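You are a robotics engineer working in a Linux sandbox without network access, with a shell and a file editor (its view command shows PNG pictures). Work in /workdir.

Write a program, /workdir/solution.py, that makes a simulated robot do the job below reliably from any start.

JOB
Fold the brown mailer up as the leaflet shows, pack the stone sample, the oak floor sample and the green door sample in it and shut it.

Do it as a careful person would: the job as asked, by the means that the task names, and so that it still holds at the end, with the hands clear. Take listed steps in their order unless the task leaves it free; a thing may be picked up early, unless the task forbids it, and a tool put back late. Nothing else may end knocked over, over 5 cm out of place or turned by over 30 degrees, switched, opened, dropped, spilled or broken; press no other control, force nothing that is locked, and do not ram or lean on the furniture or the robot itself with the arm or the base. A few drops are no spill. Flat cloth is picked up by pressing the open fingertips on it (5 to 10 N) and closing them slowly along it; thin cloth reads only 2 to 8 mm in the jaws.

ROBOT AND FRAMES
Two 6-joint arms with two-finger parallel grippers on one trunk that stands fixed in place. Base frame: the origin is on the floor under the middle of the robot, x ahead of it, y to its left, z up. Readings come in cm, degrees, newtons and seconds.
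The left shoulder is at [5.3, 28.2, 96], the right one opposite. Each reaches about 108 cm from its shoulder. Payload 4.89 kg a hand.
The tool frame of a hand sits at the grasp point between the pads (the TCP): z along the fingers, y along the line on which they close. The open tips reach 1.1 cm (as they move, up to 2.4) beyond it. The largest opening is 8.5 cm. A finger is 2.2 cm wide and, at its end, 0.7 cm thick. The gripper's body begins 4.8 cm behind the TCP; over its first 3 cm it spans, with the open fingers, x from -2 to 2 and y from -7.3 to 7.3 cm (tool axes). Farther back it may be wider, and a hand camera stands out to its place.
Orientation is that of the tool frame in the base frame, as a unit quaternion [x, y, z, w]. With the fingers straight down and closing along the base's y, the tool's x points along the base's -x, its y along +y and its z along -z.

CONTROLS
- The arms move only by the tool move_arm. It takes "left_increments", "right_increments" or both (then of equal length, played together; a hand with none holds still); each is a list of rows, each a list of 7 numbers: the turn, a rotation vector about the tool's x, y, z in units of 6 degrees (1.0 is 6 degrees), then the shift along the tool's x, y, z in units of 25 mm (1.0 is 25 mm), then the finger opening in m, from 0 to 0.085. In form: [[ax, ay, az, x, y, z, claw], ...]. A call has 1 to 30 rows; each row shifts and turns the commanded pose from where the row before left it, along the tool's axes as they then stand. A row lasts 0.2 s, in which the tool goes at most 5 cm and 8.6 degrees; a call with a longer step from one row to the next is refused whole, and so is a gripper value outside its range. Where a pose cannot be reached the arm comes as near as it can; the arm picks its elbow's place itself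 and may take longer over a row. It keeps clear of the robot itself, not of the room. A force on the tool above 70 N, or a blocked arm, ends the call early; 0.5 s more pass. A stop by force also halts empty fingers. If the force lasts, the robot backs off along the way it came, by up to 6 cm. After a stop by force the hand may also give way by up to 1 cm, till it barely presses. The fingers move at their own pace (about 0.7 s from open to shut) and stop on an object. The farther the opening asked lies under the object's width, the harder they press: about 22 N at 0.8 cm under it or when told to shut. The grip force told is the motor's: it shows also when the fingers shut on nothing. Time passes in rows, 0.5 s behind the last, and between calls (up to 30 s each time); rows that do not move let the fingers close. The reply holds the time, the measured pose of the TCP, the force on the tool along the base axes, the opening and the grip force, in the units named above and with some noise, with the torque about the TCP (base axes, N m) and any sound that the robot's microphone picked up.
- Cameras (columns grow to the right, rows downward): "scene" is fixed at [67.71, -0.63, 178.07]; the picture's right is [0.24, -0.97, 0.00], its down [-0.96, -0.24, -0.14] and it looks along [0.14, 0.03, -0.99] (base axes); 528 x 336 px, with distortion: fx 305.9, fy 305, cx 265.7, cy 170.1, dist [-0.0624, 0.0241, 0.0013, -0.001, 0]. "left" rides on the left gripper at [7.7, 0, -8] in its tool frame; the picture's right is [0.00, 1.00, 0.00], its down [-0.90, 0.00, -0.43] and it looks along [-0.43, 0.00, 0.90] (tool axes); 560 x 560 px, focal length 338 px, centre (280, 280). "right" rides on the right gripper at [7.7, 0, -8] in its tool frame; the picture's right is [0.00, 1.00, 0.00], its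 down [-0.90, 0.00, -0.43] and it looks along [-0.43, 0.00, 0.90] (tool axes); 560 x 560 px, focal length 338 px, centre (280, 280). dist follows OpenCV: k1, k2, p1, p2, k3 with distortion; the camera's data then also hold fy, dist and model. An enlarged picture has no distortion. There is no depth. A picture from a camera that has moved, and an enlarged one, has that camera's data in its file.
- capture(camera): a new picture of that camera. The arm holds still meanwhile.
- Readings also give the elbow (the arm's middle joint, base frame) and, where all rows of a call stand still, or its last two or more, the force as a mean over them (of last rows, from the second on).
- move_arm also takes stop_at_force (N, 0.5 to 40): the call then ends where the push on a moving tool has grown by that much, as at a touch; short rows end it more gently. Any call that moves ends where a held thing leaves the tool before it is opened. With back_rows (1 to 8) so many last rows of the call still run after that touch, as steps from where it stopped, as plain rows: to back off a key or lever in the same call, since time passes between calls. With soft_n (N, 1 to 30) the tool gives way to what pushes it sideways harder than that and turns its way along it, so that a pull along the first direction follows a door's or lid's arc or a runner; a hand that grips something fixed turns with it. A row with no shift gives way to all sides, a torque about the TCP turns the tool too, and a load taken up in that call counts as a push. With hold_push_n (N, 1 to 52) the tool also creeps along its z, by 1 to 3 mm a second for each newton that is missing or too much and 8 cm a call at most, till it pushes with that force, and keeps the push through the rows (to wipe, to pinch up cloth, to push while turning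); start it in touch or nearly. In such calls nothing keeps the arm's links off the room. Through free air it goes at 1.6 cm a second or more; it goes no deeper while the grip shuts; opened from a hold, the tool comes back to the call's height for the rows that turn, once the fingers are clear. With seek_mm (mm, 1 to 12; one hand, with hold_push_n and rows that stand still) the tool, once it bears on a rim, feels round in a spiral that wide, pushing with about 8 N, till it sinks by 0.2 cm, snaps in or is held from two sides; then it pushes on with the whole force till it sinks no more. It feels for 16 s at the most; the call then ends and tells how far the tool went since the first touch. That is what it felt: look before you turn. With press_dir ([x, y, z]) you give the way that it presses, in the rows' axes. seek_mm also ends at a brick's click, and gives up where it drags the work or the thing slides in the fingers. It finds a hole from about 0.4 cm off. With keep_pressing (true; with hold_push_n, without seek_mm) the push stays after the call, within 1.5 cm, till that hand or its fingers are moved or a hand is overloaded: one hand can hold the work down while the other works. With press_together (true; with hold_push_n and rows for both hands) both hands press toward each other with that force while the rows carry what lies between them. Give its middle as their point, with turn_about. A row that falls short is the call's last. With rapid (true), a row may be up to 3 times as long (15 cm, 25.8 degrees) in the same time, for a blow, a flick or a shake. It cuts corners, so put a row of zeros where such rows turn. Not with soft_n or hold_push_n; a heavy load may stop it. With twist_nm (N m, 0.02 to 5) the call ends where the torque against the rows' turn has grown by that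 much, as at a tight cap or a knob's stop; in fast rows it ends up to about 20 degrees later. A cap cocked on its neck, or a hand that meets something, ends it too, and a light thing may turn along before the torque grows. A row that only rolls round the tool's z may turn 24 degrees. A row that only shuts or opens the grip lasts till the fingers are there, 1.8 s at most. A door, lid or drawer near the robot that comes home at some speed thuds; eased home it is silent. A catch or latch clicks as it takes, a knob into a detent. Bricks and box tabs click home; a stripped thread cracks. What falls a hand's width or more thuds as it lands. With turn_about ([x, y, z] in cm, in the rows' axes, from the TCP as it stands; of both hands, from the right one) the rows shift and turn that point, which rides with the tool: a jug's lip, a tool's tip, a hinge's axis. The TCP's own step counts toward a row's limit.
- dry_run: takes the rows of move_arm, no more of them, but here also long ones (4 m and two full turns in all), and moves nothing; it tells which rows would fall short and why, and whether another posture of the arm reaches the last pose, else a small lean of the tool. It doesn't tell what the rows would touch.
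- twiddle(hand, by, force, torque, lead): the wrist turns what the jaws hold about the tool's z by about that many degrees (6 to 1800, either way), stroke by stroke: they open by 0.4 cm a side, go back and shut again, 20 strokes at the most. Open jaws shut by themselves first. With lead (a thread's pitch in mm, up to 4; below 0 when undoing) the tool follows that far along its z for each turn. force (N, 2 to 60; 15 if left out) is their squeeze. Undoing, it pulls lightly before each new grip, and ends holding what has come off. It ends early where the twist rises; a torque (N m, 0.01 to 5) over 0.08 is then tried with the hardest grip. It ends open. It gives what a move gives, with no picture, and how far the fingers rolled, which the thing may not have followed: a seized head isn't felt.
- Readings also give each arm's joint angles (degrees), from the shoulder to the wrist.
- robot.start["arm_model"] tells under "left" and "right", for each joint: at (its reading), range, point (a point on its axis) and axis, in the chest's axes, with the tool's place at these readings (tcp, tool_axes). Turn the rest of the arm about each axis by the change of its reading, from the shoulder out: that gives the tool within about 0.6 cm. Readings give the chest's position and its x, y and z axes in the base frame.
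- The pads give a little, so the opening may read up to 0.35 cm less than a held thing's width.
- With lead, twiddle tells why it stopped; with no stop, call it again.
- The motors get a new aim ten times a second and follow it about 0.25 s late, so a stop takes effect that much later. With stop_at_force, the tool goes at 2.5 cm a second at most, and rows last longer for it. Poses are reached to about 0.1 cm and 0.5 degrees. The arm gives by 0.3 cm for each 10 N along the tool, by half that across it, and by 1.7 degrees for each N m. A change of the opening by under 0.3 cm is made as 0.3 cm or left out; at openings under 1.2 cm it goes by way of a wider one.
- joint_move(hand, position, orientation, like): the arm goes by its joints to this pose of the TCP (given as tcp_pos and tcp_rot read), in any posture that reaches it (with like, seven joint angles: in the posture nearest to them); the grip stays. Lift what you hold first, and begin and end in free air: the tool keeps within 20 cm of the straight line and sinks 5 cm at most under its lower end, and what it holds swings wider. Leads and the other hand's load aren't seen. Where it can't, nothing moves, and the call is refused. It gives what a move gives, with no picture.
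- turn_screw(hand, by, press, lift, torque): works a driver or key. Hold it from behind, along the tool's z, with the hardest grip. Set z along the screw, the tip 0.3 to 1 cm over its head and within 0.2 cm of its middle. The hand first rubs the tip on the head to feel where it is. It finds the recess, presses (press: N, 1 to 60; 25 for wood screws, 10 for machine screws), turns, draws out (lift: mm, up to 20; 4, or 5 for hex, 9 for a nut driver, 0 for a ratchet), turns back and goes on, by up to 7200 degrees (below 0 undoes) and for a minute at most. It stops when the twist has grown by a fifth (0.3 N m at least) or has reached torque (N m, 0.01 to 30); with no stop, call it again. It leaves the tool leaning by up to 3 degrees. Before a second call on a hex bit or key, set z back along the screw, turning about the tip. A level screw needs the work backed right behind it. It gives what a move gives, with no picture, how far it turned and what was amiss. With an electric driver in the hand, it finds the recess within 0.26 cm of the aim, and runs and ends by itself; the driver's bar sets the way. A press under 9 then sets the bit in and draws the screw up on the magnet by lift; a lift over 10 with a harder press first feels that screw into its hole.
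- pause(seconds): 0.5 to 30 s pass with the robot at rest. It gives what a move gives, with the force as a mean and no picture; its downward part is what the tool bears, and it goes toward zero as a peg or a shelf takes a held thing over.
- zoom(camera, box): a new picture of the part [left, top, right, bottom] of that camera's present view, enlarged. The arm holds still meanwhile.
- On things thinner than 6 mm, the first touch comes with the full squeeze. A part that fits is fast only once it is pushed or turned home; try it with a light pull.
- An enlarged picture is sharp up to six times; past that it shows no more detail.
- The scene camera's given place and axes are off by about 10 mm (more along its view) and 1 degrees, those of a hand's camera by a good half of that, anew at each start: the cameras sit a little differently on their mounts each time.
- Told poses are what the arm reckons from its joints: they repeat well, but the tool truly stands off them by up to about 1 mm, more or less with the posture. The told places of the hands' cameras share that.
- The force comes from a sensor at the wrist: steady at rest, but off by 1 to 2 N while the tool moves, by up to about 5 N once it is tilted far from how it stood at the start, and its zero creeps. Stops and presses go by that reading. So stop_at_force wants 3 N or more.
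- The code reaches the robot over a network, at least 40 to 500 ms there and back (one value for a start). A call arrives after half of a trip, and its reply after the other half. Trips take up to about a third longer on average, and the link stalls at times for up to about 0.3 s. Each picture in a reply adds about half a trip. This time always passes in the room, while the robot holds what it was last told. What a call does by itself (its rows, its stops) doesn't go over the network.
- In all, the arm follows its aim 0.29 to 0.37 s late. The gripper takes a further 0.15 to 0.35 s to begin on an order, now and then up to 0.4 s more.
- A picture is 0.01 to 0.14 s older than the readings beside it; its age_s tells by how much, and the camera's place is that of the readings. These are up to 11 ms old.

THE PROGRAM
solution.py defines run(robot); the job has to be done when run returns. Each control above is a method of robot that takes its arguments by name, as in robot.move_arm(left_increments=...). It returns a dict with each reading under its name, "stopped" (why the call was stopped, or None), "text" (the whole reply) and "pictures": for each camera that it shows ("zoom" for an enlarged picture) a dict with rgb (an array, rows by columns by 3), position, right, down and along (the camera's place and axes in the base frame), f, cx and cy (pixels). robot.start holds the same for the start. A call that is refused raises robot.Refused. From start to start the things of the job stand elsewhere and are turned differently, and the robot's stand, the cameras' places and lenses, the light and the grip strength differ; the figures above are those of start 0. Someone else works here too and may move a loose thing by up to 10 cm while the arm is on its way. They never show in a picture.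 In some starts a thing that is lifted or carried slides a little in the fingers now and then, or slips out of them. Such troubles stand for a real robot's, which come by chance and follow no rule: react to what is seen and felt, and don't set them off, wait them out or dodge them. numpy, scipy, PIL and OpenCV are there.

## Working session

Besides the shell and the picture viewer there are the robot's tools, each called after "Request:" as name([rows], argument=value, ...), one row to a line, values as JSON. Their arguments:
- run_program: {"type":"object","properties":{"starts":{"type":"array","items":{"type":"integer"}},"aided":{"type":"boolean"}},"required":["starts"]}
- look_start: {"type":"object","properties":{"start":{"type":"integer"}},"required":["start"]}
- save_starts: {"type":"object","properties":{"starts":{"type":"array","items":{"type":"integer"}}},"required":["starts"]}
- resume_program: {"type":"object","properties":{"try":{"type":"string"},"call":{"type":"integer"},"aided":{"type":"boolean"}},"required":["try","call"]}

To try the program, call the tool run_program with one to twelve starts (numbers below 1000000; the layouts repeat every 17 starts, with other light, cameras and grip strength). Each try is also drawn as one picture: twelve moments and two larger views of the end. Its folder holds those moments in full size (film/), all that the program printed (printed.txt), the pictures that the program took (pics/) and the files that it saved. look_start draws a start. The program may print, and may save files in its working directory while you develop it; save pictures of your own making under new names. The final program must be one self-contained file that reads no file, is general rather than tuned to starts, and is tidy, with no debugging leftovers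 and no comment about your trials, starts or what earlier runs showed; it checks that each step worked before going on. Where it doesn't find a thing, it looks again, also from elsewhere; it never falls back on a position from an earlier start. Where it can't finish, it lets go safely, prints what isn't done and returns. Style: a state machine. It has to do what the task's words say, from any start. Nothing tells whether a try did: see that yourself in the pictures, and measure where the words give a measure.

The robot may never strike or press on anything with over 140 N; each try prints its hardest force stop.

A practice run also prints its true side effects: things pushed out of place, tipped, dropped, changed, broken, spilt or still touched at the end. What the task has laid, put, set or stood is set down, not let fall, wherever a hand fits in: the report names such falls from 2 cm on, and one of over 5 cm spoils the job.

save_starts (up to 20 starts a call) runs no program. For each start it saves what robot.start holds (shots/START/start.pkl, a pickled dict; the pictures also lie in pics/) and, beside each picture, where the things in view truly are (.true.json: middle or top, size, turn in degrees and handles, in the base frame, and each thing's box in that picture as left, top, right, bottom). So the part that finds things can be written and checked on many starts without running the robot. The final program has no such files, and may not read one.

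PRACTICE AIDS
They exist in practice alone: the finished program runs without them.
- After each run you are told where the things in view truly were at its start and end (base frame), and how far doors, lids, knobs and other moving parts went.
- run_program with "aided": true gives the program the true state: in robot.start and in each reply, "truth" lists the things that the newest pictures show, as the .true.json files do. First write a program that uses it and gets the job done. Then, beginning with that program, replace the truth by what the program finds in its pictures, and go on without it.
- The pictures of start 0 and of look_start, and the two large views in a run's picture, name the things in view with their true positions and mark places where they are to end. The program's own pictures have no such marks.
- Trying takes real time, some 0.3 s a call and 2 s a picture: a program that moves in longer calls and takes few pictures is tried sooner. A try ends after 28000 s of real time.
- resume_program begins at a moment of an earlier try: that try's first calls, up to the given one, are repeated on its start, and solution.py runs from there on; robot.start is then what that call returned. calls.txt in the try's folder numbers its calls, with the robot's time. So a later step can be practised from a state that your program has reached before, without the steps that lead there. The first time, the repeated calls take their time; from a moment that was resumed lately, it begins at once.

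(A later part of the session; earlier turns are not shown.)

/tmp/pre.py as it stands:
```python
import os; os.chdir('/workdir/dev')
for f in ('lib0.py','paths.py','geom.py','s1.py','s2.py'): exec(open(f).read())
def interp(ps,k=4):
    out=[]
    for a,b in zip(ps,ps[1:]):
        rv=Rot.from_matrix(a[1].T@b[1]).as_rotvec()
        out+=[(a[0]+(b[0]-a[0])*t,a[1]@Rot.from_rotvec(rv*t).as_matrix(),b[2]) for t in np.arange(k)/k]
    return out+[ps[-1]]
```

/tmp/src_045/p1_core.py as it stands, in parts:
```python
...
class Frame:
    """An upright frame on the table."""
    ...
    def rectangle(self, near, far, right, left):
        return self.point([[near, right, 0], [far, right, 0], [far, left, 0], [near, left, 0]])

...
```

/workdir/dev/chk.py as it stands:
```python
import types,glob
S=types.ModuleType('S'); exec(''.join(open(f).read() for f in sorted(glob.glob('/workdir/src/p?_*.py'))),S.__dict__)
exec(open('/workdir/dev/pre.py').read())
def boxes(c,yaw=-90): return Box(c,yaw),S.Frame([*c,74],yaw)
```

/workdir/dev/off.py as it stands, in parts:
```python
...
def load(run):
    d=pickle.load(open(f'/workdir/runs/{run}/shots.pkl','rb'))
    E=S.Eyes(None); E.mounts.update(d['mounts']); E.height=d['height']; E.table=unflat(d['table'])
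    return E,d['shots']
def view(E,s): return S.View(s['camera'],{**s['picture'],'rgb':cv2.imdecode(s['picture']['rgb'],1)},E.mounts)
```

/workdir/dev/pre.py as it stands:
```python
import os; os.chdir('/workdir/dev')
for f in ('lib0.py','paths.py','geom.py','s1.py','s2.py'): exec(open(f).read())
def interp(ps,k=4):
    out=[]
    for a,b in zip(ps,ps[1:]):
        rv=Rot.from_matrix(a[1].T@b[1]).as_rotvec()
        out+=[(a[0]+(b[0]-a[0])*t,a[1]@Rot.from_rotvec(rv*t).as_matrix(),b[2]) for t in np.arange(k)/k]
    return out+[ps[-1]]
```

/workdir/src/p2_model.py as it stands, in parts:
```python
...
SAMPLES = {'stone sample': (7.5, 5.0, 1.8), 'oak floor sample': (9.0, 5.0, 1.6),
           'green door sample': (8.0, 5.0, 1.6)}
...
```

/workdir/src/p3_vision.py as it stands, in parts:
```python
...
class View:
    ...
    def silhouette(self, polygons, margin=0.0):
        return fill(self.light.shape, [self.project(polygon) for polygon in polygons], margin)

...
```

```bash
cd /workdir; sed -n 270,520p src/p5_bench.py; cat src/p6_job.py
```

```text
        arms.lift_off(HANDS, 12)
        yaw = self.box.yaw + sweep / 1.25
        self.box = Frame(middle + shift - rotation(Z, yaw) @ BLANK_MIDDLE, yaw)

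    def pin_base(self, force):
        self.arms.move({'left': [hold_base(self.box, 14), hold_base(self.box, 3)]})
        self.arms.feel({'left': [hold_base(self.box, 0.7)]})
        self.arms.press(['left'], force)
        self.confirm_place('right')

    def unpin_base(self):
        self.arms.lift_off(['left'], 9)
        self.arms.move({'left': [self.box.hand([2, -16, 24], *leaning(30, -90))]})

    def drag(self, shift):
        """Shifts the mailer under one finger, which keeps clear of the raised lid."""
        self.pin_base(18)
        self.arms.move({'left': [self.arms.aim['left'].moved(shift)]}, step=1.2, loaded=True,
                       **self.arms.pressing(['left'], 18))
        self.box = Frame(self.box.origin + shift, self.box.yaw)
        self.unpin_base()

    def carry(self, hand, goal):
        """Slides the mailer over the table by the wall that the hand holds."""
        hold, start = self.arms.aim[hand], self.box
        self.box = start.toward(goal, 0.5)
        self.arms.move({hand: [hold.carried(start, start.toward(goal, share))
                               for share in np.linspace(0, 1, 10)[1:]]}, step=2, turn=6)
        self.confirm_card(hand)
        self.box = goal

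    def confirm_card(self, hand, layers=1):
        if abs(self.arms.width(hand) - layers * CARD) > 0.08 + 0.08 * layers:
            raise Trouble(f'the {hand} hand does not hold the card')

    def take_front_wall(self, side, place):
        """The hand of the other side holds the front wall upright and brings the mailer to the place."""
        arms, hand = self.arms, SIDES[-side]
        astride = hold_front_wall(self.box, side, self.folds['front wall']).opened(5)
        arms.move({hand: [astride.backed(11), astride.backed(4.5)]})
        arms.feel({hand: [astride]})
        arms.grip(hand, 0)
        self.confirm_card(hand)
        arms.move({hand: [hold_front_wall(self.box, side)]}, turn=6)
        self.confirm_place(SIDES[side], {'front wall': 90})
        if not self.box.near(place, 1.5, 5):
            self.carry(hand, place)
        return self.box

    def leave_front_wall(self, side, angle):
        hold = hold_front_wall(self.box, side, angle)
        self.arms.move({SIDES[-side]: [hold] + [hold.opened(3.5)] * 4 + [hold.opened(3.5).backed(12)]})

    def settle(self):
        """Finds the folded mailer and brings it back to the work place if it has left it."""
        if not self.look().near(self.work_place(), 3, 9):
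            self.take_front_wall(1, self.work_place())
            self.leave_front_wall(1, 90)
            self.look()
        return self.box

    # -- folding the walls

    def lift_lid(self):
        """Gets a finger under the wing that juts over the table's edge and swings it up."""
        arms, box = self.arms, self.box
        below = box.hand([15, 24.5, -2], *leaning(40, 65))
        arms.move({'right': [below.raised(14), below.raised(7)]})
        arms.feel({'right': [below]})
        arms.feel({'right': [under_wing(box, 0, 0.8)]})
        arms.move({'right': [under_wing(box, angle) for angle in range(0, 136, 15)]}, step=2)
        arms.wait(1.5)
        arms.move({'right': [under_wing(box, angle) for angle in (110, 85, 60, 42)]}, step=3)

    def crease_back_wall(self):
        """Bends the back wall right over, for card springs back by about half."""
        arms, box = self.arms, self.box
        arms.move({'right': [behind_back_wall(box, 45, 7.9, 9, 62, 62), raising_back_wall(box, 55)]}, step=2)
        arms.move({'right': [raising_back_wall(box, angle) for angle in (60, 75, 90, 105, 120, 132)]}, step=1.5)
        for angle in (135, 145, 155, 163, 170, 176):
            arms.move({'right': [creasing_back_wall(box, angle)]}, step=0.8, turn=5, loaded=True)
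            if np.linalg.norm(arms.force('right')) > 40:
                break
        arms.wait(4)
        arms.move({'right': [creasing_back_wall(box, angle) for angle in (160, 140, 120)]
                   + [raising_back_wall(box, angle) for angle in (100, 85, 70)]}, step=1, loaded=True)
        arms.move({'right': [box.hand(tip, *leaning(25, 75)) for tip in ([5, 21, 10], [5, 26, 26])]})

    def raise_front_wall(self, goal):
        """Pinches the front wall where it juts out, folds it up and carries the mailer by it."""
        arms, box = self.arms, self.box

        def pinch(frame, angle, lift=0.2):
            return pinch_front_wall(frame, 7.9, angle, 22, lift)

        astride = pinch(box, 12, -0.9).opened(4)
        arms.move({'left': [box.hand([6, -16, 14], *leaning(45, -75), 4), astride.backed(5.5).raised(9),
                            astride.backed(5.5)]})
        arms.feel({'left': [astride]})
        arms.move({'left': [pinch(box, 12, 0.1)]})
        arms.wait(0.6)
        self.confirm_card('left')
        self.confirm_place('right')
        arms.move({'left': [pinch(box, angle) for angle in (25, 40, 55, 70, 90)]}, turn=6)
        self.confirm_card('left')
        self.folds['front wall'] = 56
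        self.carry('left', goal)
        arms.move({'left': [pinch(goal, 110)] * 8})
        loose = pinch(goal, 62, 0.1)
        arms.move({'left': [pinch(goal, 90, 0.1), loose] + [loose.opened(4)] * 4 + [loose.opened(4).backed(9)]})

    def fold_ear(self, side, end, first, last):
        arms, box, hand = self.arms, self.box, SIDES[side]
        ready, clear = on_ear(box, side, end, first, 2.2), on_ear(box, side, end, 90, 1)
        arms.move({hand: [ready.backed(6).moved(box.axes @ [4 * side, -0.5, 5]), ready.backed(6)]})
        arms.feel({hand: [ready]})
        arms.move({hand: [on_ear(box, side, end, angle) for angle in np.linspace(first, last, 9)]}, step=1.5)
        arms.wait(2)
        arms.move({hand: [on_ear(box, side, end, 140), on_ear(box, side, end, 110), clear, clear.backed(10)]},
                  step=3)

    def right_back_wall(self, side):
        """Pulls the back wall upright by its ear, whose corner would else stand in the side wall's way."""
        arms, box, hand = self.arms, self.box, SIDES[side]
        astride = upright(box, [9.4 * side, 2.9, 3.8], opening=3.5)
        arms.move({hand: [astride.moved(box.axes @ [5 * side, 0, 14]), astride.raised(4)]})
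        arms.feel({hand: [astride]})
        arms.grip(hand, 0)
        self.confirm_card(hand)
        pulled = astride.turned(box.point([0, BASE_Y, 0]), box.axes[:, 0],
                                np.clip(91 - self.folds['back wall'], 3, 14))
        arms.move({hand: [pulled.opened(0)] * 4 + [pulled] * 4 + [pulled.raised(5)]}, step=1, turn=3)

    def roll_flat_flap(self, side):
        """Tips the mailer to get a finger under its side flap, raises that and rolls it over the ears."""
        arms, box, hand, holder = self.arms, self.box, SIDES[side], SIDES[-side]

        def tipped(angle):
            return hold_front_wall(box, side).turned(box.point([-side * BASE_X, 0, 0]), box.axes[:, 1],
                                                     -side * angle)

        outside = beside(box, side, 26, 3.5, 40, 0)
        arms.move({hand: [outside.raised(12), outside], holder: [tipped(0), tipped(12)]})
        self.confirm_card(holder)
        arms.move({hand: [under_side_flap(box, side, 22)]}, step=2)
        arms.move({hand: [under_side_flap(box, side, angle) for angle in (35, 50, 60)],
                   holder: [tipped(6), tipped(0)]}, step=2)
        arms.move({hand: [under_side_flap(box, side, angle, 5) for angle in (60, 60, 70, 80, 90)]}, step=2)
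        arms.move({hand: [rolling_inner_wall(box, side, angle) for angle in range(15, 91, 15)]}, step=1)

    def raise_sprung_flap(self, side):
        arms, box, hand = self.arms, self.box, SIDES[side]
        ready = raising_outer_wall(box, side, 28)
        arms.move({hand: [ready.backed(7).raised(9), ready.backed(5)]})
        arms.feel({hand: [ready]})
        arms.move({hand: [raising_outer_wall(box, side, angle) for angle in range(30, 91, 10)]}, step=1)

    def pinch_walls(self, side):
        """Swings the inner wall down against the ears; rising a little eases its tabs over the base."""
        arms, box, hand = self.arms, self.box, SIDES[side]

        def astride(x, z, opening):
            return upright(box, [side * x, 0, z], opening=opening)

        arms.move({hand: [beside(box, side, 5, 3.2, 0, 5)]}, step=1)
        arms.move({hand: [astride(8.5, 2.2, 3.5)] * 3 + [astride(8.5, 1.5, 3.5)]}, step=1)
        for rise in (0.3, 0.6, 0.9):
            arms.move({hand: [astride(9.1, 1.5, 2.4)] * 3}, step=1)
            arms.move({hand: [astride(9.48, 1.5 + rise * share, 0) for share in np.linspace(0, 1, 6)]})
            if arms.width(hand) < 3.6 * CARD:
                break
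        self.confirm_card(hand, 3)
        arms.move({hand: [astride(9.48, 1.6, 4)] * 4 + [astride(9.48, WALL + 3, 4)]})

    def press_tabs_home(self, side, clicks_before):
        arms, box, hand = self.arms, self.box, SIDES[side]
        arms.grip(hand, 0)
        arms.move({hand: [upright(box, [side * 9.48, 0, WALL + 1])]}, step=1)
        for force in (26, 45):
            arms.press([hand], force, rows=7, keep=False)
            if arms.clicks >= clicks_before + 2:
                break
        arms.lift_off([hand], 6)
        arms.move({hand: [upright(box, [side * 20, -4, 18])]})

    # -- folding the lid

    def take_wings(self, sides):
        arms = self.arms
        pinches = {SIDES[side]: pinch_wing(self.box, side, 0) for side in sides}
        for index, (hand, pinch) in enumerate(pinches.items()):
            wide = pinch.opened(8.5)
            arms.move({hand: [wide.backed(9).raised(4), wide.backed(7), wide]})
            if index == 0:
                self.confirm_place(SIDES[-sides[0]])
        arms.move({hand: [pinch] for hand, pinch in pinches.items()})
        for hand in pinches:
            self.confirm_card(hand)

    def bend_wing(self, side):
        arms, box, hand = self.arms, self.box, SIDES[side]
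        self.folds[f'{hand} lid wing'] = 80
        arms.move({hand: [pinch_wing(box, side, angle) for angle in range(20, 121, 20)]}, turn=7)
        arms.wait(1)
        loose = pinch_wing(box, side, 62)
        arms.move({hand: [pinch_wing(box, side, 100), pinch_wing(box, side, 80), loose] + [loose.opened(4)] * 3
                   + [loose.opened(4).backed(6.3), pinch_wing(box, side, 30).opened(4.1).backed(7.8)]})

    def take_lid(self, side, rise):
        """Squeezes a bent wing flat against the lid and keeps hold of both."""
        arms, hand = self.arms, SIDES[side]
        outside, at_edge, *inside = (fork_lid(self.box, side, *stage, rise) for stage in FORK_STAGES)
        if arms.tip(hand)[2] > self.eyes.height + 28:
            arms.move({hand: [outside.backed(4).raised(6)]})
        arms.move({hand: [outside]})
        arms.move({hand: [at_edge]}, step=1.5)
        arms.move({hand: inside}, step=0.7)
        arms.move({hand: [hold_lid(self.box, side, rise)]})
        arms.wait(1.5)
        self.confirm_card(hand, 2.5)

    def tuck_in(self, rise):
        """Lowers the held lid while a finger bends the tuck flap past the front wall."""
        arms, box = self.arms, self.box
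        arms.move({'left': [hold_lid(box, -1, angle) for angle in np.linspace(rise, 45, 7)[1:]]}, step=1.5)
        arms.move({'right': [upright(box, [16, -5, 24]), on_tuck(box, 45, 0, 4.3, 3).raised(4),
                             on_tuck(box, 45, 0, 4.3, 2)]})
        for stages in (TUCK_STAGES[:6], TUCK_STAGES[6:]):
            arms.move({'right': [on_tuck(box, *stage) for stage in stages],
                       'left': [hold_lid(box, -1, stage[0]) for stage in stages]}, step=1.2)

    def hand_over_lid(self):
        """Puts the right finger on the nearly shut lid, so that the left hand can let go of it."""
        arms, box, rise = self.arms, self.box, TUCK_STAGES[-1][0]
        away = on_tuck(box, *TUCK_STAGES[-1], 2)
        arms.move({'right': [away, away.raised(5), on_lid(box, rise, 1.5), on_lid(box, rise)]}, step=2)
        arms.move({'left': [fork_lid(box, -1, depth, 1.4, 0.6, rise) for depth in (3, 3, 3, -4)]}, step=1.5)
        arms.move({'left': [fork_lid(box, -1, -8, 1.4, 0.6, rise).raised(10)]})

    def press_lid_home(self):
        arms, box = self.arms, self.box
        arms.move({'right': [on_lid(box, rise) for rise in (12, 4, 0)]}, step=0.7, touch=True, stop_at_force=12)
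        for force in (12, 25):
            arms.press(['right'], force, rows=5, keep=False)
            if box.local(arms.tip('right'))[2] < WALL + CARD + 0.6:
                arms.lift_off(['right'], 10)
                return
        raise Trouble('the lid does not go right down')


# ------------------------------------------------------------------------------------ state machine

class Job(Bench):
    """Each state looks, acts, checks and returns the state that comes next:

        survey > clear_table > align > back_wall > front_wall > ears (each side)
        > side_wall (each side) > pack (each sample) > wings > shut

    A state that meets trouble lets go of everything and begins again.
    """

    MOST_FAILURES, MOST_STEPS = 6, 70

    def __init__(self, robot):
        super().__init__(robot)
        self.ears_in, self.walls_locked, self.contents, self.is_shut = [], [], None, False
        self.state = self.survey

    def run(self):
        failures = Counter()
        for _ in range(self.MOST_STEPS):
            try:
                self.state = self.state()
            except Trouble as trouble:
                print(f'{self.state.__name__}: {trouble}')
                failures[self.state] += 1
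                self.let_go()
            if self.state is None or failures[self.state] >= self.MOST_FAILURES:
                break
        if self.state:
            self.let_go()
        self.report()

    def report(self):
        undone = [] if len(self.walls_locked) == len(SIDES) else ['fold the mailer up']
        undone += [f'pack the {name}' for name in SAMPLES if name not in self.packed]
        undone += [] if self.is_shut else ['shut the mailer']
        print('Not done: ' + ', '.join(undone) if undone else 'The mailer is folded, packed and shut.')

    def survey(self):
        """Finds the table and the blank, and corrects the cameras by looking at it from all round."""
        arms, eyes = self.arms, self.eyes
        self.box = eyes.first_look().frame
        x, y, _ = eyes.table.frame.local(self.box.point(BLANK_MIDDLE))
        middle, views = self.on_table(min(x, 14, 75 - eyes.table.frame.origin[0]), np.clip(y, -6, 6)), []
        for left, right in ((170, -65), (65, -170)):
            arms.move({'left': [peek(middle, left, 14, 30, 5)], 'right': [peek(middle, right, 14, 30, 5)]})
            views += [eyes.view(hand) for hand in HANDS]
        self.rest(*HANDS)
        views += [eyes.view(camera) for camera in ('scene', *HANDS)]
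        seen = eyes.calibrate(views, self.box)
        if seen.support < 500:
            raise Trouble('the blank is not clearly seen')
        self.box = seen.frame
        return self.clear_table

    def in_the_way(self):
        taken = Table.GRID.cover(self.swept_area(), 2)
        return [name for name, place in self.samples.items()
                if (taken & Table.GRID.cover([footprint(name, place)])).any()]

    def clear_table(self):
        """Sets aside a sample that lies in the mailer's way, until none does."""
        self.look()
        self.samples = {}
        for name in SAMPLES:
            if name not in self.samples:
                self.find_sample(name)
        if not self.in_the_way():
            return self.align
        name = self.in_the_way()[0]
        hand = self.pick(name)
        spot = self.free_spot(name, self.swept_area())
        self.arms.move({hand: [over_sample(spot, LOW_CARRY)]}, step=3)
        self.set_down(spot)
        return self.clear_table

    def align(self):
        """Slides and turns the blank until it lies at the table's edge."""
        goal, planned = self.edge_place(), self.box
        for _ in range(10):
            box = self.look()
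            if self.at_edge():
                return self.back_wall
            if not box.near(planned, 6, 30) and self.in_the_way():
                return self.clear_table
            turn = wrap(goal.yaw - box.yaw)
            target = goal if abs(turn) < 20 else self.turning_place(box.yaw)
            shift = target.point(BLANK_MIDDLE) - box.point(BLANK_MIDDLE)
            self.slide(shift, 0 if np.linalg.norm(shift) > (9 if target is goal else 4) else turn)
            planned = self.box
        raise Trouble('the blank does not come to lie at the edge')

    def back_wall(self):
        """Raises the back wall, with the lid on it, and creases it far enough to stay upright."""
        self.look({}, LIFTED, CREASED)
        flat = self.folds.get('back wall', 0) < 40
        if flat and not self.at_edge(1.5):
            self.folds = {}
            return self.align
        self.pin_base(35)
        if flat:
            self.lift_lid()
        else:
            self.arms.move({'right': [under_wing(self.box, 42).backed(14), under_wing(self.box, 42)]})
        self.crease_back_wall()
        self.unpin_base()
        self.folds = CREASED
        self.look({}, LIFTED)
        if self.folds.get('back wall', 0) < 80:
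            raise Trouble('the back wall does not stay up')
        return self.front_wall

    def front_wall(self):
        """Folds the front wall up, once its end juts out over the table's edge."""
        if 'front wall' not in self.folds:
            edge, end = self.edge_place(), [7.9, -9, 0]
            shift = edge.point(end) - self.look().point(end)
            if shift @ edge.axes[:, 0] > 1 or np.linalg.norm(shift) > 6:
                self.drag(shift)
                return self.front_wall
            self.raise_front_wall(self.work_place(3.5))
        return self.ears

    def ears(self):
        """Folds the two ears of one side right over, so that they stay in."""
        side = next(side for side in SIDES if side not in self.ears_in)
        self.look()
        self.take_front_wall(side, self.work_place(3.5))
        self.fold_ear(side, 1, -50, 166)
        self.fold_ear(side, -1, 0, 172)
        self.rest(SIDES[side])
        self.leave_front_wall(side, 65)
        self.folds = {**self.folds, **ear_folds(side, 92, 97)}
        self.look()
        if self.still_shows(ear_folds(side, -43, 97)) or self.still_shows(ear_folds(side, 92, 0)):
            raise Trouble(f'a {SIDES[side]} ear has not stayed in')
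        self.ears_in.append(side)
        return self.side_wall if len(self.ears_in) == len(SIDES) else self.ears

    def side_wall(self):
        """Raises one side wall, rolls its inner wall over the ears and presses the tabs home."""
        side = next(side for side in SIDES if side not in self.walls_locked)
        outer_wall, clicks = f'{SIDES[side]} outer wall', self.arms.clicks
        sprung = side_wall_folds(side, 43, 50, 50)
        self.folds = {**self.folds, **side_wall_folds(side, 0, 0, 0)}
        self.look({**self.folds, **sprung})
        self.take_front_wall(side, self.work_place())
        if self.folds[outer_wall]:
            self.raise_sprung_flap(side)
        else:
            if not self.walls_locked:
                self.right_back_wall(side)
            self.roll_flat_flap(side)
        self.pinch_walls(side)
        self.press_tabs_home(side, clicks)
        self.rest(SIDES[side])
        self.leave_front_wall(side, 90)
        loose = self.folds
        self.folds = {**loose, **side_wall_folds(side, 90, 90, 90), **ear_folds(side, 90, 90),
                      'front wall': 90, 'back wall': 90}
        self.look({**loose, **sprung})
        if self.folds[outer_wall] < 90 or self.still_shows(sprung):
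            self.folds = loose
            raise Trouble(f'the {SIDES[side]} wall has sprung open')
        self.walls_locked.append(side)
        return self.pack if len(self.walls_locked) == len(SIDES) else self.side_wall

    def pack(self):
        """Packs the next sample, unless it has slipped from the hand into the box already."""
        name = next(name for name in SAMPLES if name not in self.packed)
        before, self.contents = self.contents, self.eyes.contents(self.settle())
        changed = before is not None and np.mean(np.linalg.norm(self.contents - before, axis=-1) > 0.3) > 0.08
        if not changed or name in self.spot_samples('scene'):
            self.lay_in(name)
        self.packed.append(name)
        self.samples.pop(name, None)
        self.contents = None
        return self.wings if len(self.packed) == len(SAMPLES) else self.pack

    def wings(self):
        """Folds both wings of the lid right over. The left hand ends up holding the lid."""
        box = self.settle()
        flat = [side for side in (-1, 1) if self.folds[f'{SIDES[side]} lid wing'] < 40]
        if flat:
            self.take_wings(flat)
        for side in (-1, 1):
            if side in flat:
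                self.bend_wing(side)
            self.take_lid(side, LID_OPEN)
        self.arms.move({'right': [fork_lid(box, 1, *stage) for stage in FORK_STAGES[::-1]]}, step=1.5)
        self.arms.move({'right': [upright(box, [20, -2, 26])]})
        return self.shut

    def shut(self):
        """Shuts the lid with its wings and its tuck flap inside the walls."""
        holding = self.arms.width('left') > 2 * CARD
        rise = LID_OPEN if holding else self.lid_rise()
        if rise:
            if not holding:
                self.take_lid(-1, rise)
            self.tuck_in(rise)
            self.hand_over_lid()
        else:
            self.arms.move({'right': [on_lid(self.box, 12).raised(8), on_lid(self.box, 12, 1.5)]})
        self.press_lid_home()
        if self.lid_rise():
            raise Trouble('the lid has sprung open')
        self.is_shut = True
        return None


def run(robot):
    Job(robot).run()
```

```bash
cd /workdir; cat src/d_log.py src/mk.sh dev/off.py dev/lg dev/sm dev/sub.py dev/inj1.py; ls dev runs | head -150
```

```text
# ===== dev hooks =====
import pickle, traceback, io, base64, zlib
np.set_printoptions(precision=2, suppress=True, linewidth=220)
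TRUTH={}; SHOTS=[]; LOG=open('log.txt','w'); STATE=['']; NCALL=[0]; LASTB={}
STOP_AT=None; START_AT=None; RESUME=None
def log(*a): print(*a,file=LOG,flush=True)
def note(r):
    for t in r.get('truth') or []: TRUTH[t['name'].replace('brown mailer ','')]=t
    return r
def short(n): return ''.join(w[0].upper() if w in HANDS else w[:2] for w in n.split())
def brief(): return ' '.join(f"{short(n)}={t['now']:.0f}" for n,t in sorted(TRUTH.items()) if abs(t.get('now',0))>2.5)
def changed():
    out=[]
    for n,t in sorted(TRUTH.items()):
        if 'now' in t:
            if abs(t['now']-LASTB.get(n,0))>1.5: LASTB[n]=t['now']; out.append(f"{short(n)}={t['now']:.0f}")
        elif n in SAMPLES:
            v=np.array([*t['centre'],4*sin(t['yaw']),4*cos(t['yaw'])])
            if np.abs(v-LASTB.setdefault(n,v)).max()>.4: LASTB[n]=v; out.append(f"{n[:3]}@{t['centre']}{t['yaw']:.0f}")
    return ' '.join(out)
def vec(v,p=1): return '['+' '.join(f'{x+0:.{p}f}'.replace('-0.0','0').replace('.0','') if p else str(int(round(x))) for x in v)+']'
class Counting:
    def __init__(s,r): s.r=r; s.start=r.start; s.Refused=r.Refused
    def __getattr__(s,n):
        def f(**k):
            NCALL[0]+=1; return note(getattr(s.r,n)(**k))
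        return f
def _view(self,camera):
    r=self.robot.capture(camera=camera); p=r['pictures'][camera]
    SHOTS.append(dict(state=STATE[0],camera=camera,call=NCALL[0],truth=dict(TRUTH),picture={**p,'rgb':cv2.imencode('.png',p['rgb'])[1]}))
    return View(camera,p,self.mounts)
Eyes.view=_view
_call=Arms.call
def call(self,control,**kw):
    _call(self,control,**kw); r=self.reading; J=JOB[0]
    where=[f for f in traceback.extract_stack() if hasattr(Job,f.name)][-1]
    B=J.box or Frame([0,0,74],0); hs=[h for h in HANDS if h+'_increments' in kw]
    m=TRUTH.get('brown mailer'); d=''
    if m:
        o=B.local(np.array(m['centre']))[:2]; a=wrap(m['yaw']-B.yaw); v=np.array([*o,a/5])
        if np.abs(v-LASTB.get('box',99)).max()>.15: LASTB['box']=v; d=f"box{vec(o)}{a:.0f}"
    log(f"#{NCALL[0]} {r['clock']:.0f}s {where.name[:9]}:{where.lineno}",*[f"{h[0]}{vec(B.local(self.tip(h)))}F{vec(self.force(h)@B.axes,0)}w{self.width(h)}" for h in hs],d,changed(),('STOP:'+r['stopped'].split(': ',1)[-1][:(9 if 'as was asked' in r['stopped'] else 70)]) if r['stopped'] else '',r.get('heard') or '')
Arms.call=call
_mailer=Eyes.mailer
def mailer(self,near,shapes,hands):
    s=_mailer(self,near,shapes,hands); m=TRUTH.get('brown mailer')
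    SHOTS[-1]['look']=(near.origin,near.yaw,[dict(f) for f in shapes],list(hands))
    e=f"err {vec(s.frame.origin[:2]-m['centre'][:2])} {wrap(s.frame.yaw-m['yaw']):.1f}" if m else ''
    log('LOOK',STATE[0],len(hands),vec(s.frame.origin[:2]),f'{s.frame.yaw:.1f}',e,'n',s.support,*[f"{short(n)}={v:.0f}"+(f"/{TRUTH[n]['now']:.0f}" if n in TRUTH else '') for n,v in s.folds.items() if (abs(v-TRUTH[n]['now'])>6 if n in TRUTH else n in('lid','back wall'))])
    return s
Eyes.mailer=mailer
_shows=Eyes.shows
def shows(self,*a,**k):
    v=_shows(self,*a,**k); log('SHOWS',traceback.extract_stack()[-2].name,f'{v:.2f}'); return v
Eyes.shows=shows
_cal=Eyes.calibrate
def cal(self,views,frame):
    s=_cal(self,views,frame); m=TRUTH.get('brown mailer')
    log('CAL',s.frame.origin,round(s.frame.yaw,1),s.support,m and (m['centre'],m['yaw']),'edge',self.table.frame.origin[0].round(2),round(self.table.frame.yaw,1)); return s
Eyes.calibrate=cal
_sam=Eyes.samples
def sam(self,view,*a):
    f=_sam(self,view,*a)
    log('SAMPLES',view.camera,*[f"{n[:3]} {vec(p.origin[:2])}"+(f" err {vec(p.origin[:2]-TRUTH[n]['centre'][:2])} {wrap(p.yaw-TRUTH[n]['yaw'],180):.0f}" if n in TRUTH else '') for n,p in f.items()]); return f
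Eyes.samples=sam
JOB=[None]
def flat(o):
    if isinstance(o,Frame): return ('@F',o.origin,o.yaw)
    if isinstance(o,Pose): return ('@P',*o)
    if isinstance(o,Table): return ('@T',flat({k:v for k,v in vars(o).items()}))
    if isinstance(o,dict): return {k:flat(v) for k,v in o.items()}
    return o
def unflat(o):
    if isinstance(o,tuple) and o and isinstance(o[0],str):
        if o[0]=='@F': return Frame(*o[1:])
        if o[0]=='@P': return Pose(*o[1:])
        if o[0]=='@T': t=Table.__new__(Table); vars(t).update(unflat(o[1])); return t
    if isinstance(o,dict): return {k:unflat(v) for k,v in o.items()}
    return o
def snapshot(J,name):
    d=dict(name=name,n=NCALL[0],job={k:v for k,v in vars(J).items() if k not in('arms','eyes','state') and not callable(v)},eyes={k:v for k,v in vars(J.eyes).items() if k not in('robot','views')},aim=J.arms.aim,truth=TRUTH)
    open(f'state_{NCALL[0]}.txt','w').write(base64.b64encode(zlib.compress(pickle.dumps(flat(d)))).decode())
def _wrap(name):
    f=getattr(Job,name)
    def g(self):
        STATE[0]=name; log('STATE',name,f'#{NCALL[0]}'); snapshot(self,name)
        if name==STOP_AT: raise SystemExit
        try: return f(self)
        except Trouble as t: log('TROUBLE',t); raise
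    g.__name__=name; setattr(Job,name,g)
for _n in [n for n in 'survey clear_table align back_wall front_wall ears side_wall pack shut fetch wings close inspect'.split() if hasattr(Job,n)]: _wrap(_n)
def run(robot):
    note(robot.start); JOB[0]=J=Job(Counting(robot)); first=[]
    if RESUME:
        d=unflat(pickle.loads(zlib.decompress(base64.b64decode(RESUME))))
        vars(J).update(d['job']); vars(J.eyes).update(d['eyes']); J.arms.aim=d['aim']; NCALL[0]=d['n']; TRUTH.update(d['truth']); note(robot.start)
        J.state=getattr(J,START_AT or d['name'])
    try: J.run()
    except SystemExit: pass
    finally:
        pickle.dump(dict(shots=SHOTS,mounts=J.eyes.mounts,height=J.eyes.height,table=flat(J.eyes.table)),open('shots.pkl','wb')); log('END',STATE[0],brief())
#!/bin/bash
# mk.sh            clean build
# mk.sh dev [statefile|-] [STOP_AT] [extra.py]
cd /workdir/src; cat p?_*.py > ../solution.py
if [ "$1" = dev ]; then cat d_log.py >> ../solution.py
  if [ -n "$2" ] && [ "$2" != - ]; then echo "RESUME='$(cat /workdir/runs/$2)'" >> ../solution.py; fi
  if [ -n "$3" ] && [ "$3" != - ]; then echo "STOP_AT='$3'" >> ../solution.py; fi
  if [ -n "$4" ]; then cat "$4" >> ../solution.py; fi
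fi
python3 -m py_compile ../solution.py; python3 -m pyflakes ../solution.py 2>/dev/null | head
exec(open('/workdir/dev/chk.py').read())
import pickle,glob
np.set_printoptions(precision=2,suppress=True)
src=open('/workdir/src/d_log.py').read()
def unflat(o):
    if isinstance(o,tuple) and o and isinstance(o[0],str):
        if o[0]=='@F': return S.Frame(*o[1:])
        if o[0]=='@T': t=S.Table.__new__(S.Table); vars(t).update(unflat(o[1])); return t
    if isinstance(o,dict): return {k:unflat(v) for k,v in o.items()}
    return o
def load(run):
    d=pickle.load(open(f'/workdir/runs/{run}/shots.pkl','rb'))
    E=S.Eyes(None); E.mounts.update(d['mounts']); E.height=d['height']; E.table=unflat(d['table'])
    return E,d['shots']
def view(E,s): return S.View(s['camera'],{**s['picture'],'rgb':cv2.imdecode(s['picture']['rgb'],1)},E.mounts)
#!/bin/bash
# lg RUN [from] [to]: lines by call number; without numbers a digest
f=$( (ls -d /workdir/runs/$1 2>/dev/null || ls -d /workdir/runs/$1*) | head -1)/log.txt
if [ -z "$2" ]; then grep -E '^(STATE|TROUBLE|END|SHOWS|NOTE)|click|thud|STOP' $f | grep -vE 'SHOWS.* 0.[01].$|set_down.*STOP:the force ?$' | sed -E 's/^(#[0-9]+) .*(click, click|click)$/\1 \2/' | cut -c1-170 | tr '\n' ';' | sed 's/STATE //g'; echo
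else awk -v a=$2 -v b=${3:-9999} '/^#/{n=substr($1,2)+0} n>=a&&n<=b' $f | cut -c1-170; fi
#!/bin/bash
# sm RUNPREFIX: one line per start
for d in /workdir/runs/$1_*; do f=$d/log.txt
echo "$(basename $d) TR[$(grep TROUBLE $f | cut -c9-60 | tr '\n' ';')] set[$(grep 'set_down.*STOP' $f | awk '{print $6}' | sed 's/].*//' | tr '\n' ' ')] clk$(grep -o click $f | wc -l) tuck$(grep -oE 'tufl=[0-9]+' $f | cut -d= -f2 | sort -n | tail -1) $(grep -c thud $f)thud $(grep END $f | grep -oE '(END [a-z_]+| li=[-0-9]+|tufl=[-0-9]+|.inwa=[0-9]+)' | tr -d '\n' | sed 's/inwa//g')"; done
def sub(f,a,b):
    f='/workdir/src/'+f; s=open(f).read(); assert s.count(a)==1,(f,a,s.count(a)); open(f,'w').write(s.replace(a,b))
DROPS={'stone sample':[(14,8.6),(20,3.2)],'oak floor sample':[(4,8.6)],'green door sample':[]}
_move=Arms.move
def move(self,ways,*a,**k):
    J=JOB[0]; fn=traceback.extract_stack()[-2].name
    if fn=='lay_in' and J.load and DROPS[J.load[0]]:
        h=J.load[1]; x,z=DROPS[J.load[0]].pop(0); side=1 if h=='right' else -1
        p=over_sample(Frame(J.box.point([x*side,.3,0]),J.box.yaw+90),z)
        _move(self,{h:ways[h][:4 if z>5 else 2]+[p]},step=3); _move(self,{h:[p.opened(7)]*3}); _move(self,{h:[p]})
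        raise Trouble('INJECTED drop')
    return _move(self,ways,*a,**k)
Arms.move=move
ONCE={'wing','tuck'}
_bw=Bench.bend_wing
def bw(self,side):
    if side==1 and 'wing' in ONCE: ONCE.remove('wing'); raise Trouble('INJECTED wing')
    _bw(self,side)
Bench.bend_wing=bw
GOOD=TUCK_STAGES
TUCK_STAGES=tuple((a,min(b,98),c) for a,b,c in GOOD)
_pl=Bench.press_lid_home
def pl(self):
    global TUCK_STAGES
    try: _pl(self)
    finally: TUCK_STAGES=GOOD
Bench.press_lid_home=pl
dev:
chk.py
e1.py
e2.py
e3.py
e4.py
geom.py
inj1.py
lg
lib0.py
mk.sh
off.py
old
paths.py
pre.py
s1.py
s2.py
s3.py
s4.py
s5.py
s6.py
s7.py
s7b.py
sm
sub.py
tile.py
v1.py
v2.py

runs:
002_start0
003_start9
004_start0
005_start0
006_start0
007_start0
008_start1
009_start1
010_start1
011_start1
012_start1
013_start1
014_start1
015_start14
016_start14
017_start14
018_start14
019_start14
020_start14
021_start14
022_start14
023_start14
024_start14
025_start14
026_start14
027_start14
028_start14
029_start14
030_start14
031_start14
032_start14
033_start14
034_start14
035_start14
036_start14
037_start14
039_start0
039_start14
040_start14
040_start3
041_start0
041_start1
041_start10
041_start11
041_start3
041_start4
042_start10
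043_start10
044_start10
045_start0
045_start1
045_start11
045_start2
045_start3
045_start4
045_start7
045_start8
046_start10
047_start2
048_start34
048_start39
048_start40
048_start43
048_start44
048_start45
048_start46
048_start47
048_start48
048_start49
048_start50
048_start62
```

```bash
cd /workdir; dev/lg 048_start46 296 322; cat > /tmp/a.py <<'E'
exec(open('/workdir/dev/off.py').read())
E,shots=load('048_start46')
ims=[]
for s in shots:
    if 296<=s['call']<=322: print(s['call'],s['camera'],s['state'])
sel=[s for s in shots if 298<=s['call']<=306 and s['camera']!='scene'][-3:]
for s in sel: ims.append(cv2.imdecode(s['picture']['rgb'],1)[...,::-1])
cv2.imwrite('/tmp/v.png',np.hstack(ims))
E
python3 /tmp/a.py
```

```text
#301 456s pick:1027 l[-40.4 11.7 12]F[0 1 0]w8.53    
SAMPLES left sto [79.8 42.6] err [0 -0.3] -0 gre [81 35] err [-0.1 0.1] -1
#303 458s pick:1029 l[-40.6 11.6 4.1]F[1 -1 0]w7.8    
SAMPLES left
TROUBLE the stone sample is not where it was
#305 460s let_go:926 l[-40.6 11.6 4.4]F[1 -1 0]w8.53    
#306 462s let_go:929 l[-40.6 11.5 27]F[0 1 0]w8.53    
#307 464s rest:914 l[-28.5 -12.9 36.1]F[-2 1 2]w0.0    
STATE pack #307
LOOK pack 2 [67.7 2.2] -90.6 err [0.1 -0.2] 0.4 n 699
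SAMPLES scene sto [80 42.7] err [0.2 -0.2] -2 gre [81.1 34.7] err [0 -0.2] -1 oak [71.9 -38.1] err [-0.1 0.3] 0
#313 468s pick:1027 l[-40.7 11.7 11.9]F[0 1 0]w8.53    
SAMPLES left sto [79.8 42.6] err [0 -0.3] -1 gre [81 35] err [-0.1 0.1] -1
#315 470s pick:1029 l[-40.5 11.6 4.1]F[0 0 0]w7.83    
SAMPLES left
TROUBLE the stone sample is not where it was
#317 472s let_go:926 l[-40.5 11.6 4.4]F[0 0 0]w8.53    
#318 474s let_go:929 l[-40.6 11.6 27.1]F[0 1 -1]w8.53    
#319 476s rest:914 l[-28.5 -13 36]F[-3 1 1]w0.0    
STATE pack #319
LOOK pack 2 [67.7 2.2] -90.6 err [0.1 -0.2] 0.4 n 708
SAMPLES scene sto [80 42.6] err [0.2 -0.3] -1 gre [81.1 34.7] err [0 -0.2] -1 oak [71.9 -38.1] err [-0.1 0.3] 0
296 scene pack
297 left pack
298 right pack
299 scene pack
302 left pack
304 left pack
308 scene pack
309 left pack
310 right pack
311 scene pack
314 left pack
316 left pack
320 scene pack
321 left pack
322 right pack
```

View /tmp/v.png

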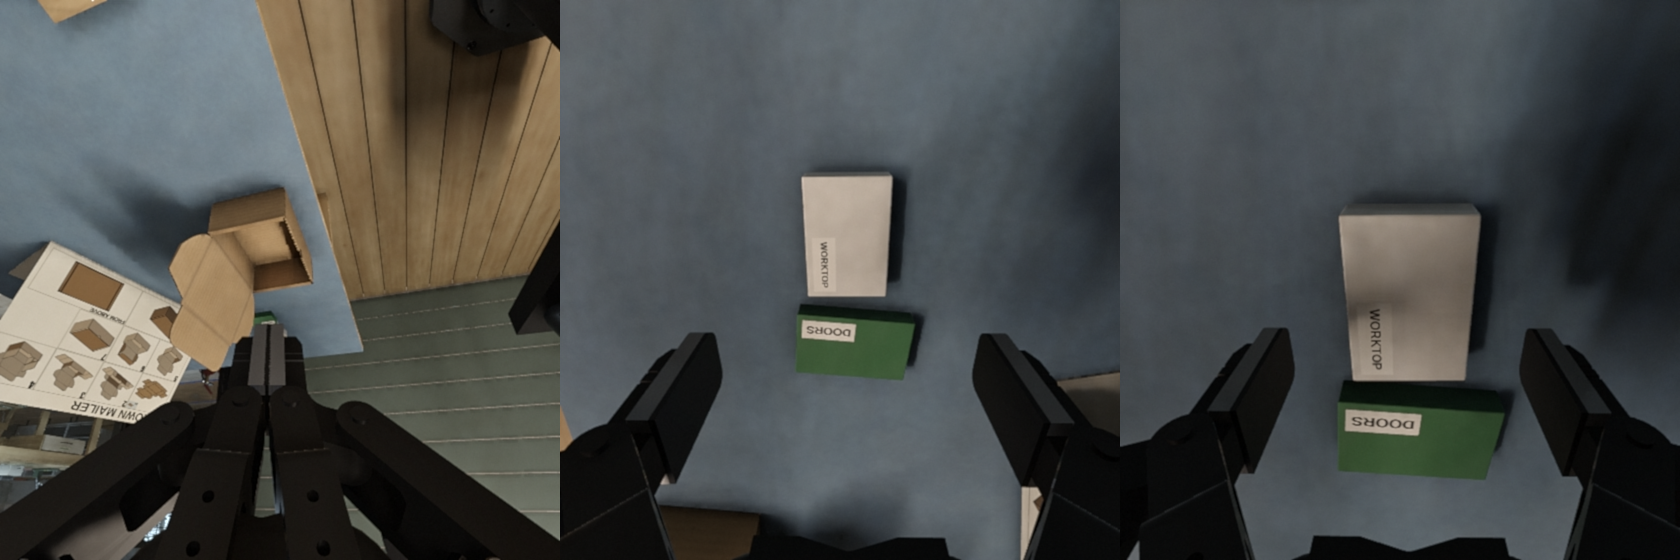

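```bash
cd /workdir; cat > /tmp/a.py <<'E'
exec(open('/workdir/dev/off.py').read())
import os,collections
st=collections.defaultdict(list)
for d in sorted(glob.glob('runs/048_*'))+sorted(glob.glob('runs/045_*')):
    E,shots=load(os.path.basename(d))
    n=0
    for s in shots:
        if s['state'] not in('pack','clear_table') : continue
        v=None
        for name,(l,w,h) in S.SAMPLES.items():
            t=s['truth'].get(name)
            if not t or t['centre'][2]>75.2: continue
            if s['camera']!='scene' and np.linalg.norm(np.array(s['picture']['position'])[:2]-t['centre'][:2])>14: continue
            if s['camera']=='scene' and n>2: continue
            if s['camera']=='scene' and np.hypot(t['centre'][0]-68,t['centre'][1])<20: continue
            v=v or view(E,s)
            F=S.Frame([*t['centre'][:2],74+h],t['yaw'])
            m=v.silhouette([F.rectangle(-l/2+.5,l/2-.5,-w/2+.5,w/2-.5)])
            if m.sum()<20: continue
            st[name,s['camera']=='scene'].append([*np.percentile(v.warmth[m],[5,25,50,95]),*np.percentile(v.greenness[m],[5,25,50,95]),np.median(v.light[m])])
        if s['camera']=='scene' and v: n+=1
for k,a in sorted(st.items()):
    a=np.array(a); print(k,len(a)); print('  p3 ',np.percentile(a,3,0)); print('  p50',np.median(a,0)); print('  p97',np.percentile(a,97,0))
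E
python3 /tmp/a.py
```

```text
(no output)
```

```bash
cd /workdir; cat dev/chk.py | head -40; ls shots/11 shots/11/pics; python3 -c "
import json,glob
for f in glob.glob('shots/11/pics/*scene*.true.json'):
    for t in json.load(open(f)): print({k:v for k,v in t.items() if k in('name','centre','size','yaw')}) if 'now' not in t else 0
"
```

```text
import types,glob
S=types.ModuleType('S'); exec(''.join(open(f).read() for f in sorted(glob.glob('/workdir/src/p?_*.py'))),S.__dict__)
exec(open('/workdir/dev/pre.py').read())
def boxes(c,yaw=-90): return Box(c,yaw),S.Frame([*c,74],yaw)
shots/11:
pics
start.pkl

shots/11/pics:
000_left.json
000_left.png
000_left.true.json
000_right.json
000_right.png
000_right.true.json
000_scene.json
000_scene.png
000_scene.true.jsonTraceback (most recent call last):
  File "<string>", line 4, in <module>
    for t in json.load(open(f)): print({k:v for k,v in t.items() if k in('name','centre','size','yaw')}) if 'now' not in t else 0
                                                       ^^^^^^^
AttributeError: 'str' object has no attribute 'items'
```

```bash
cd /workdir; python3 -c "
import json,glob
d=json.load(open('shots/11/pics/000_scene.true.json')); print(d.keys())
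for t in d['things']:
    if 'now' not in t: print(t)
" | cut -c1-250; cat > /tmp/b.py <<'E'
exec(open('/workdir/dev/off.py').read())
E,shots=load('048_start46')
s=[s for s in shots if s['call']==304][0]
print(s['truth']['stone sample'],s['picture']['position'])
print(E.table.limits,E.table.depth)
E
python3 /tmp/b.py
```

```text
dict_keys(['time_s', 'things'])
{'name': 'brown mailer', 'centre': [86.3, -6.3, 74.1], 'size': [19.6, 12.3, 0.3], 'yaw': 139.0, 'tilt': 0, 'foot_top_z': [74.0, 74.3], 'box': [251, 160, 325, 232]}
{'name': 'stone sample', 'centre': [83.9, 36.3, 74.9], 'size': [7.5, 5.0, 1.8], 'yaw': 128.0, 'tilt': 0, 'foot_top_z': [74.0, 75.8], 'box': [133, 179, 163, 206]}
{'name': 'brown mailer inside', 'top': [86.0, -6.6, 74.3], 'size': [15.2, 9.6], 'yaw': 139.0}
{'name': 'oak floor sample', 'centre': [80.7, -45.6, 74.8], 'size': [9.0, 5.0, 1.6], 'yaw': 90.0, 'tilt': 0, 'foot_top_z': [74.0, 75.6], 'box': [404, 212, 437, 232]}
{'name': 'green door sample', 'centre': [92.3, 21.0, 74.8], 'size': [8.0, 5.0, 1.6], 'yaw': 166.0, 'tilt': 0, 'foot_top_z': [74.0, 75.6], 'box': [189, 155, 214, 185]}
{'name': 'stone sample', 'centre': [79.8, 42.9, 74.9], 'size': [7.5, 5.0, 1.8], 'yaw': -84.0, 'tilt': 0, 'foot_top_z': [74.0, 75.8]} [78.95 50.16 87.5 ]
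[-57.89  69.09] 78.99637726834968
```

```bash
cd /workdir; sed -i "s#glob('runs#glob('/workdir/runs#g" /tmp/a.py; python3 /tmp/a.py
```

```text
('green door sample', False) 86
  p3  [ 0.27  0.31  0.33  0.46 -0.02  0.03  0.48  0.55  0.57]
  p50 [ 0.34  0.36  0.37  0.49 -0.01  0.55  0.6   0.66  0.74]
  p97 [0.4  0.42 0.45 0.56 0.   0.62 0.66 0.72 0.82]
('green door sample', True) 60
  p3  [0.17 0.3  0.33 0.43 0.02 0.32 0.54 0.62 0.57]
  p50 [0.28 0.36 0.38 0.47 0.04 0.39 0.6  0.66 0.71]
  p97 [0.35 0.38 0.41 0.5  0.06 0.57 0.64 0.71 0.78]
('oak floor sample', False) 60
  p3  [ 0.42  0.88  0.91  0.98 -0.03 -0.02 -0.02 -0.01  0.92]
  p50 [ 0.46  0.96  1.01  1.08 -0.    0.02  0.03  0.04  1.09]
  p97 [0.51 1.04 1.09 1.21 0.01 0.04 0.04 0.05 1.18]
('oak floor sample', True) 60
  p3  [ 0.49  0.73  0.9   0.96 -0.04 -0.03 -0.03 -0.01  1.18]
  p50 [ 0.53  0.86  0.96  1.02 -0.01  0.01  0.02  0.03  1.27]
  p97 [0.56 0.95 1.02 1.09 0.   0.02 0.03 0.05 1.5 ]
('stone sample', False) 92
  p3  [ 0.38  0.44  0.46  0.48 -0.03 -0.02 -0.02 -0.01  1.33]
  p50 [ 0.47  0.48  0.49  0.52 -0.02 -0.01 -0.01  0.    1.72]
  p97 [0.54 0.56 0.57 0.61 0.   0.01 0.01 0.02 1.87]
('stone sample', True) 60
  p3  [ 0.39  0.45  0.46  0.48 -0.04 -0.03 -0.02 -0.01  1.45]
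  p50 [ 0.43  0.47  0.48  0.5  -0.02 -0.01 -0.01  0.    1.75]
  p97 [ 0.48  0.51  0.53  0.55 -0.    0.    0.    0.01  2.09]
```

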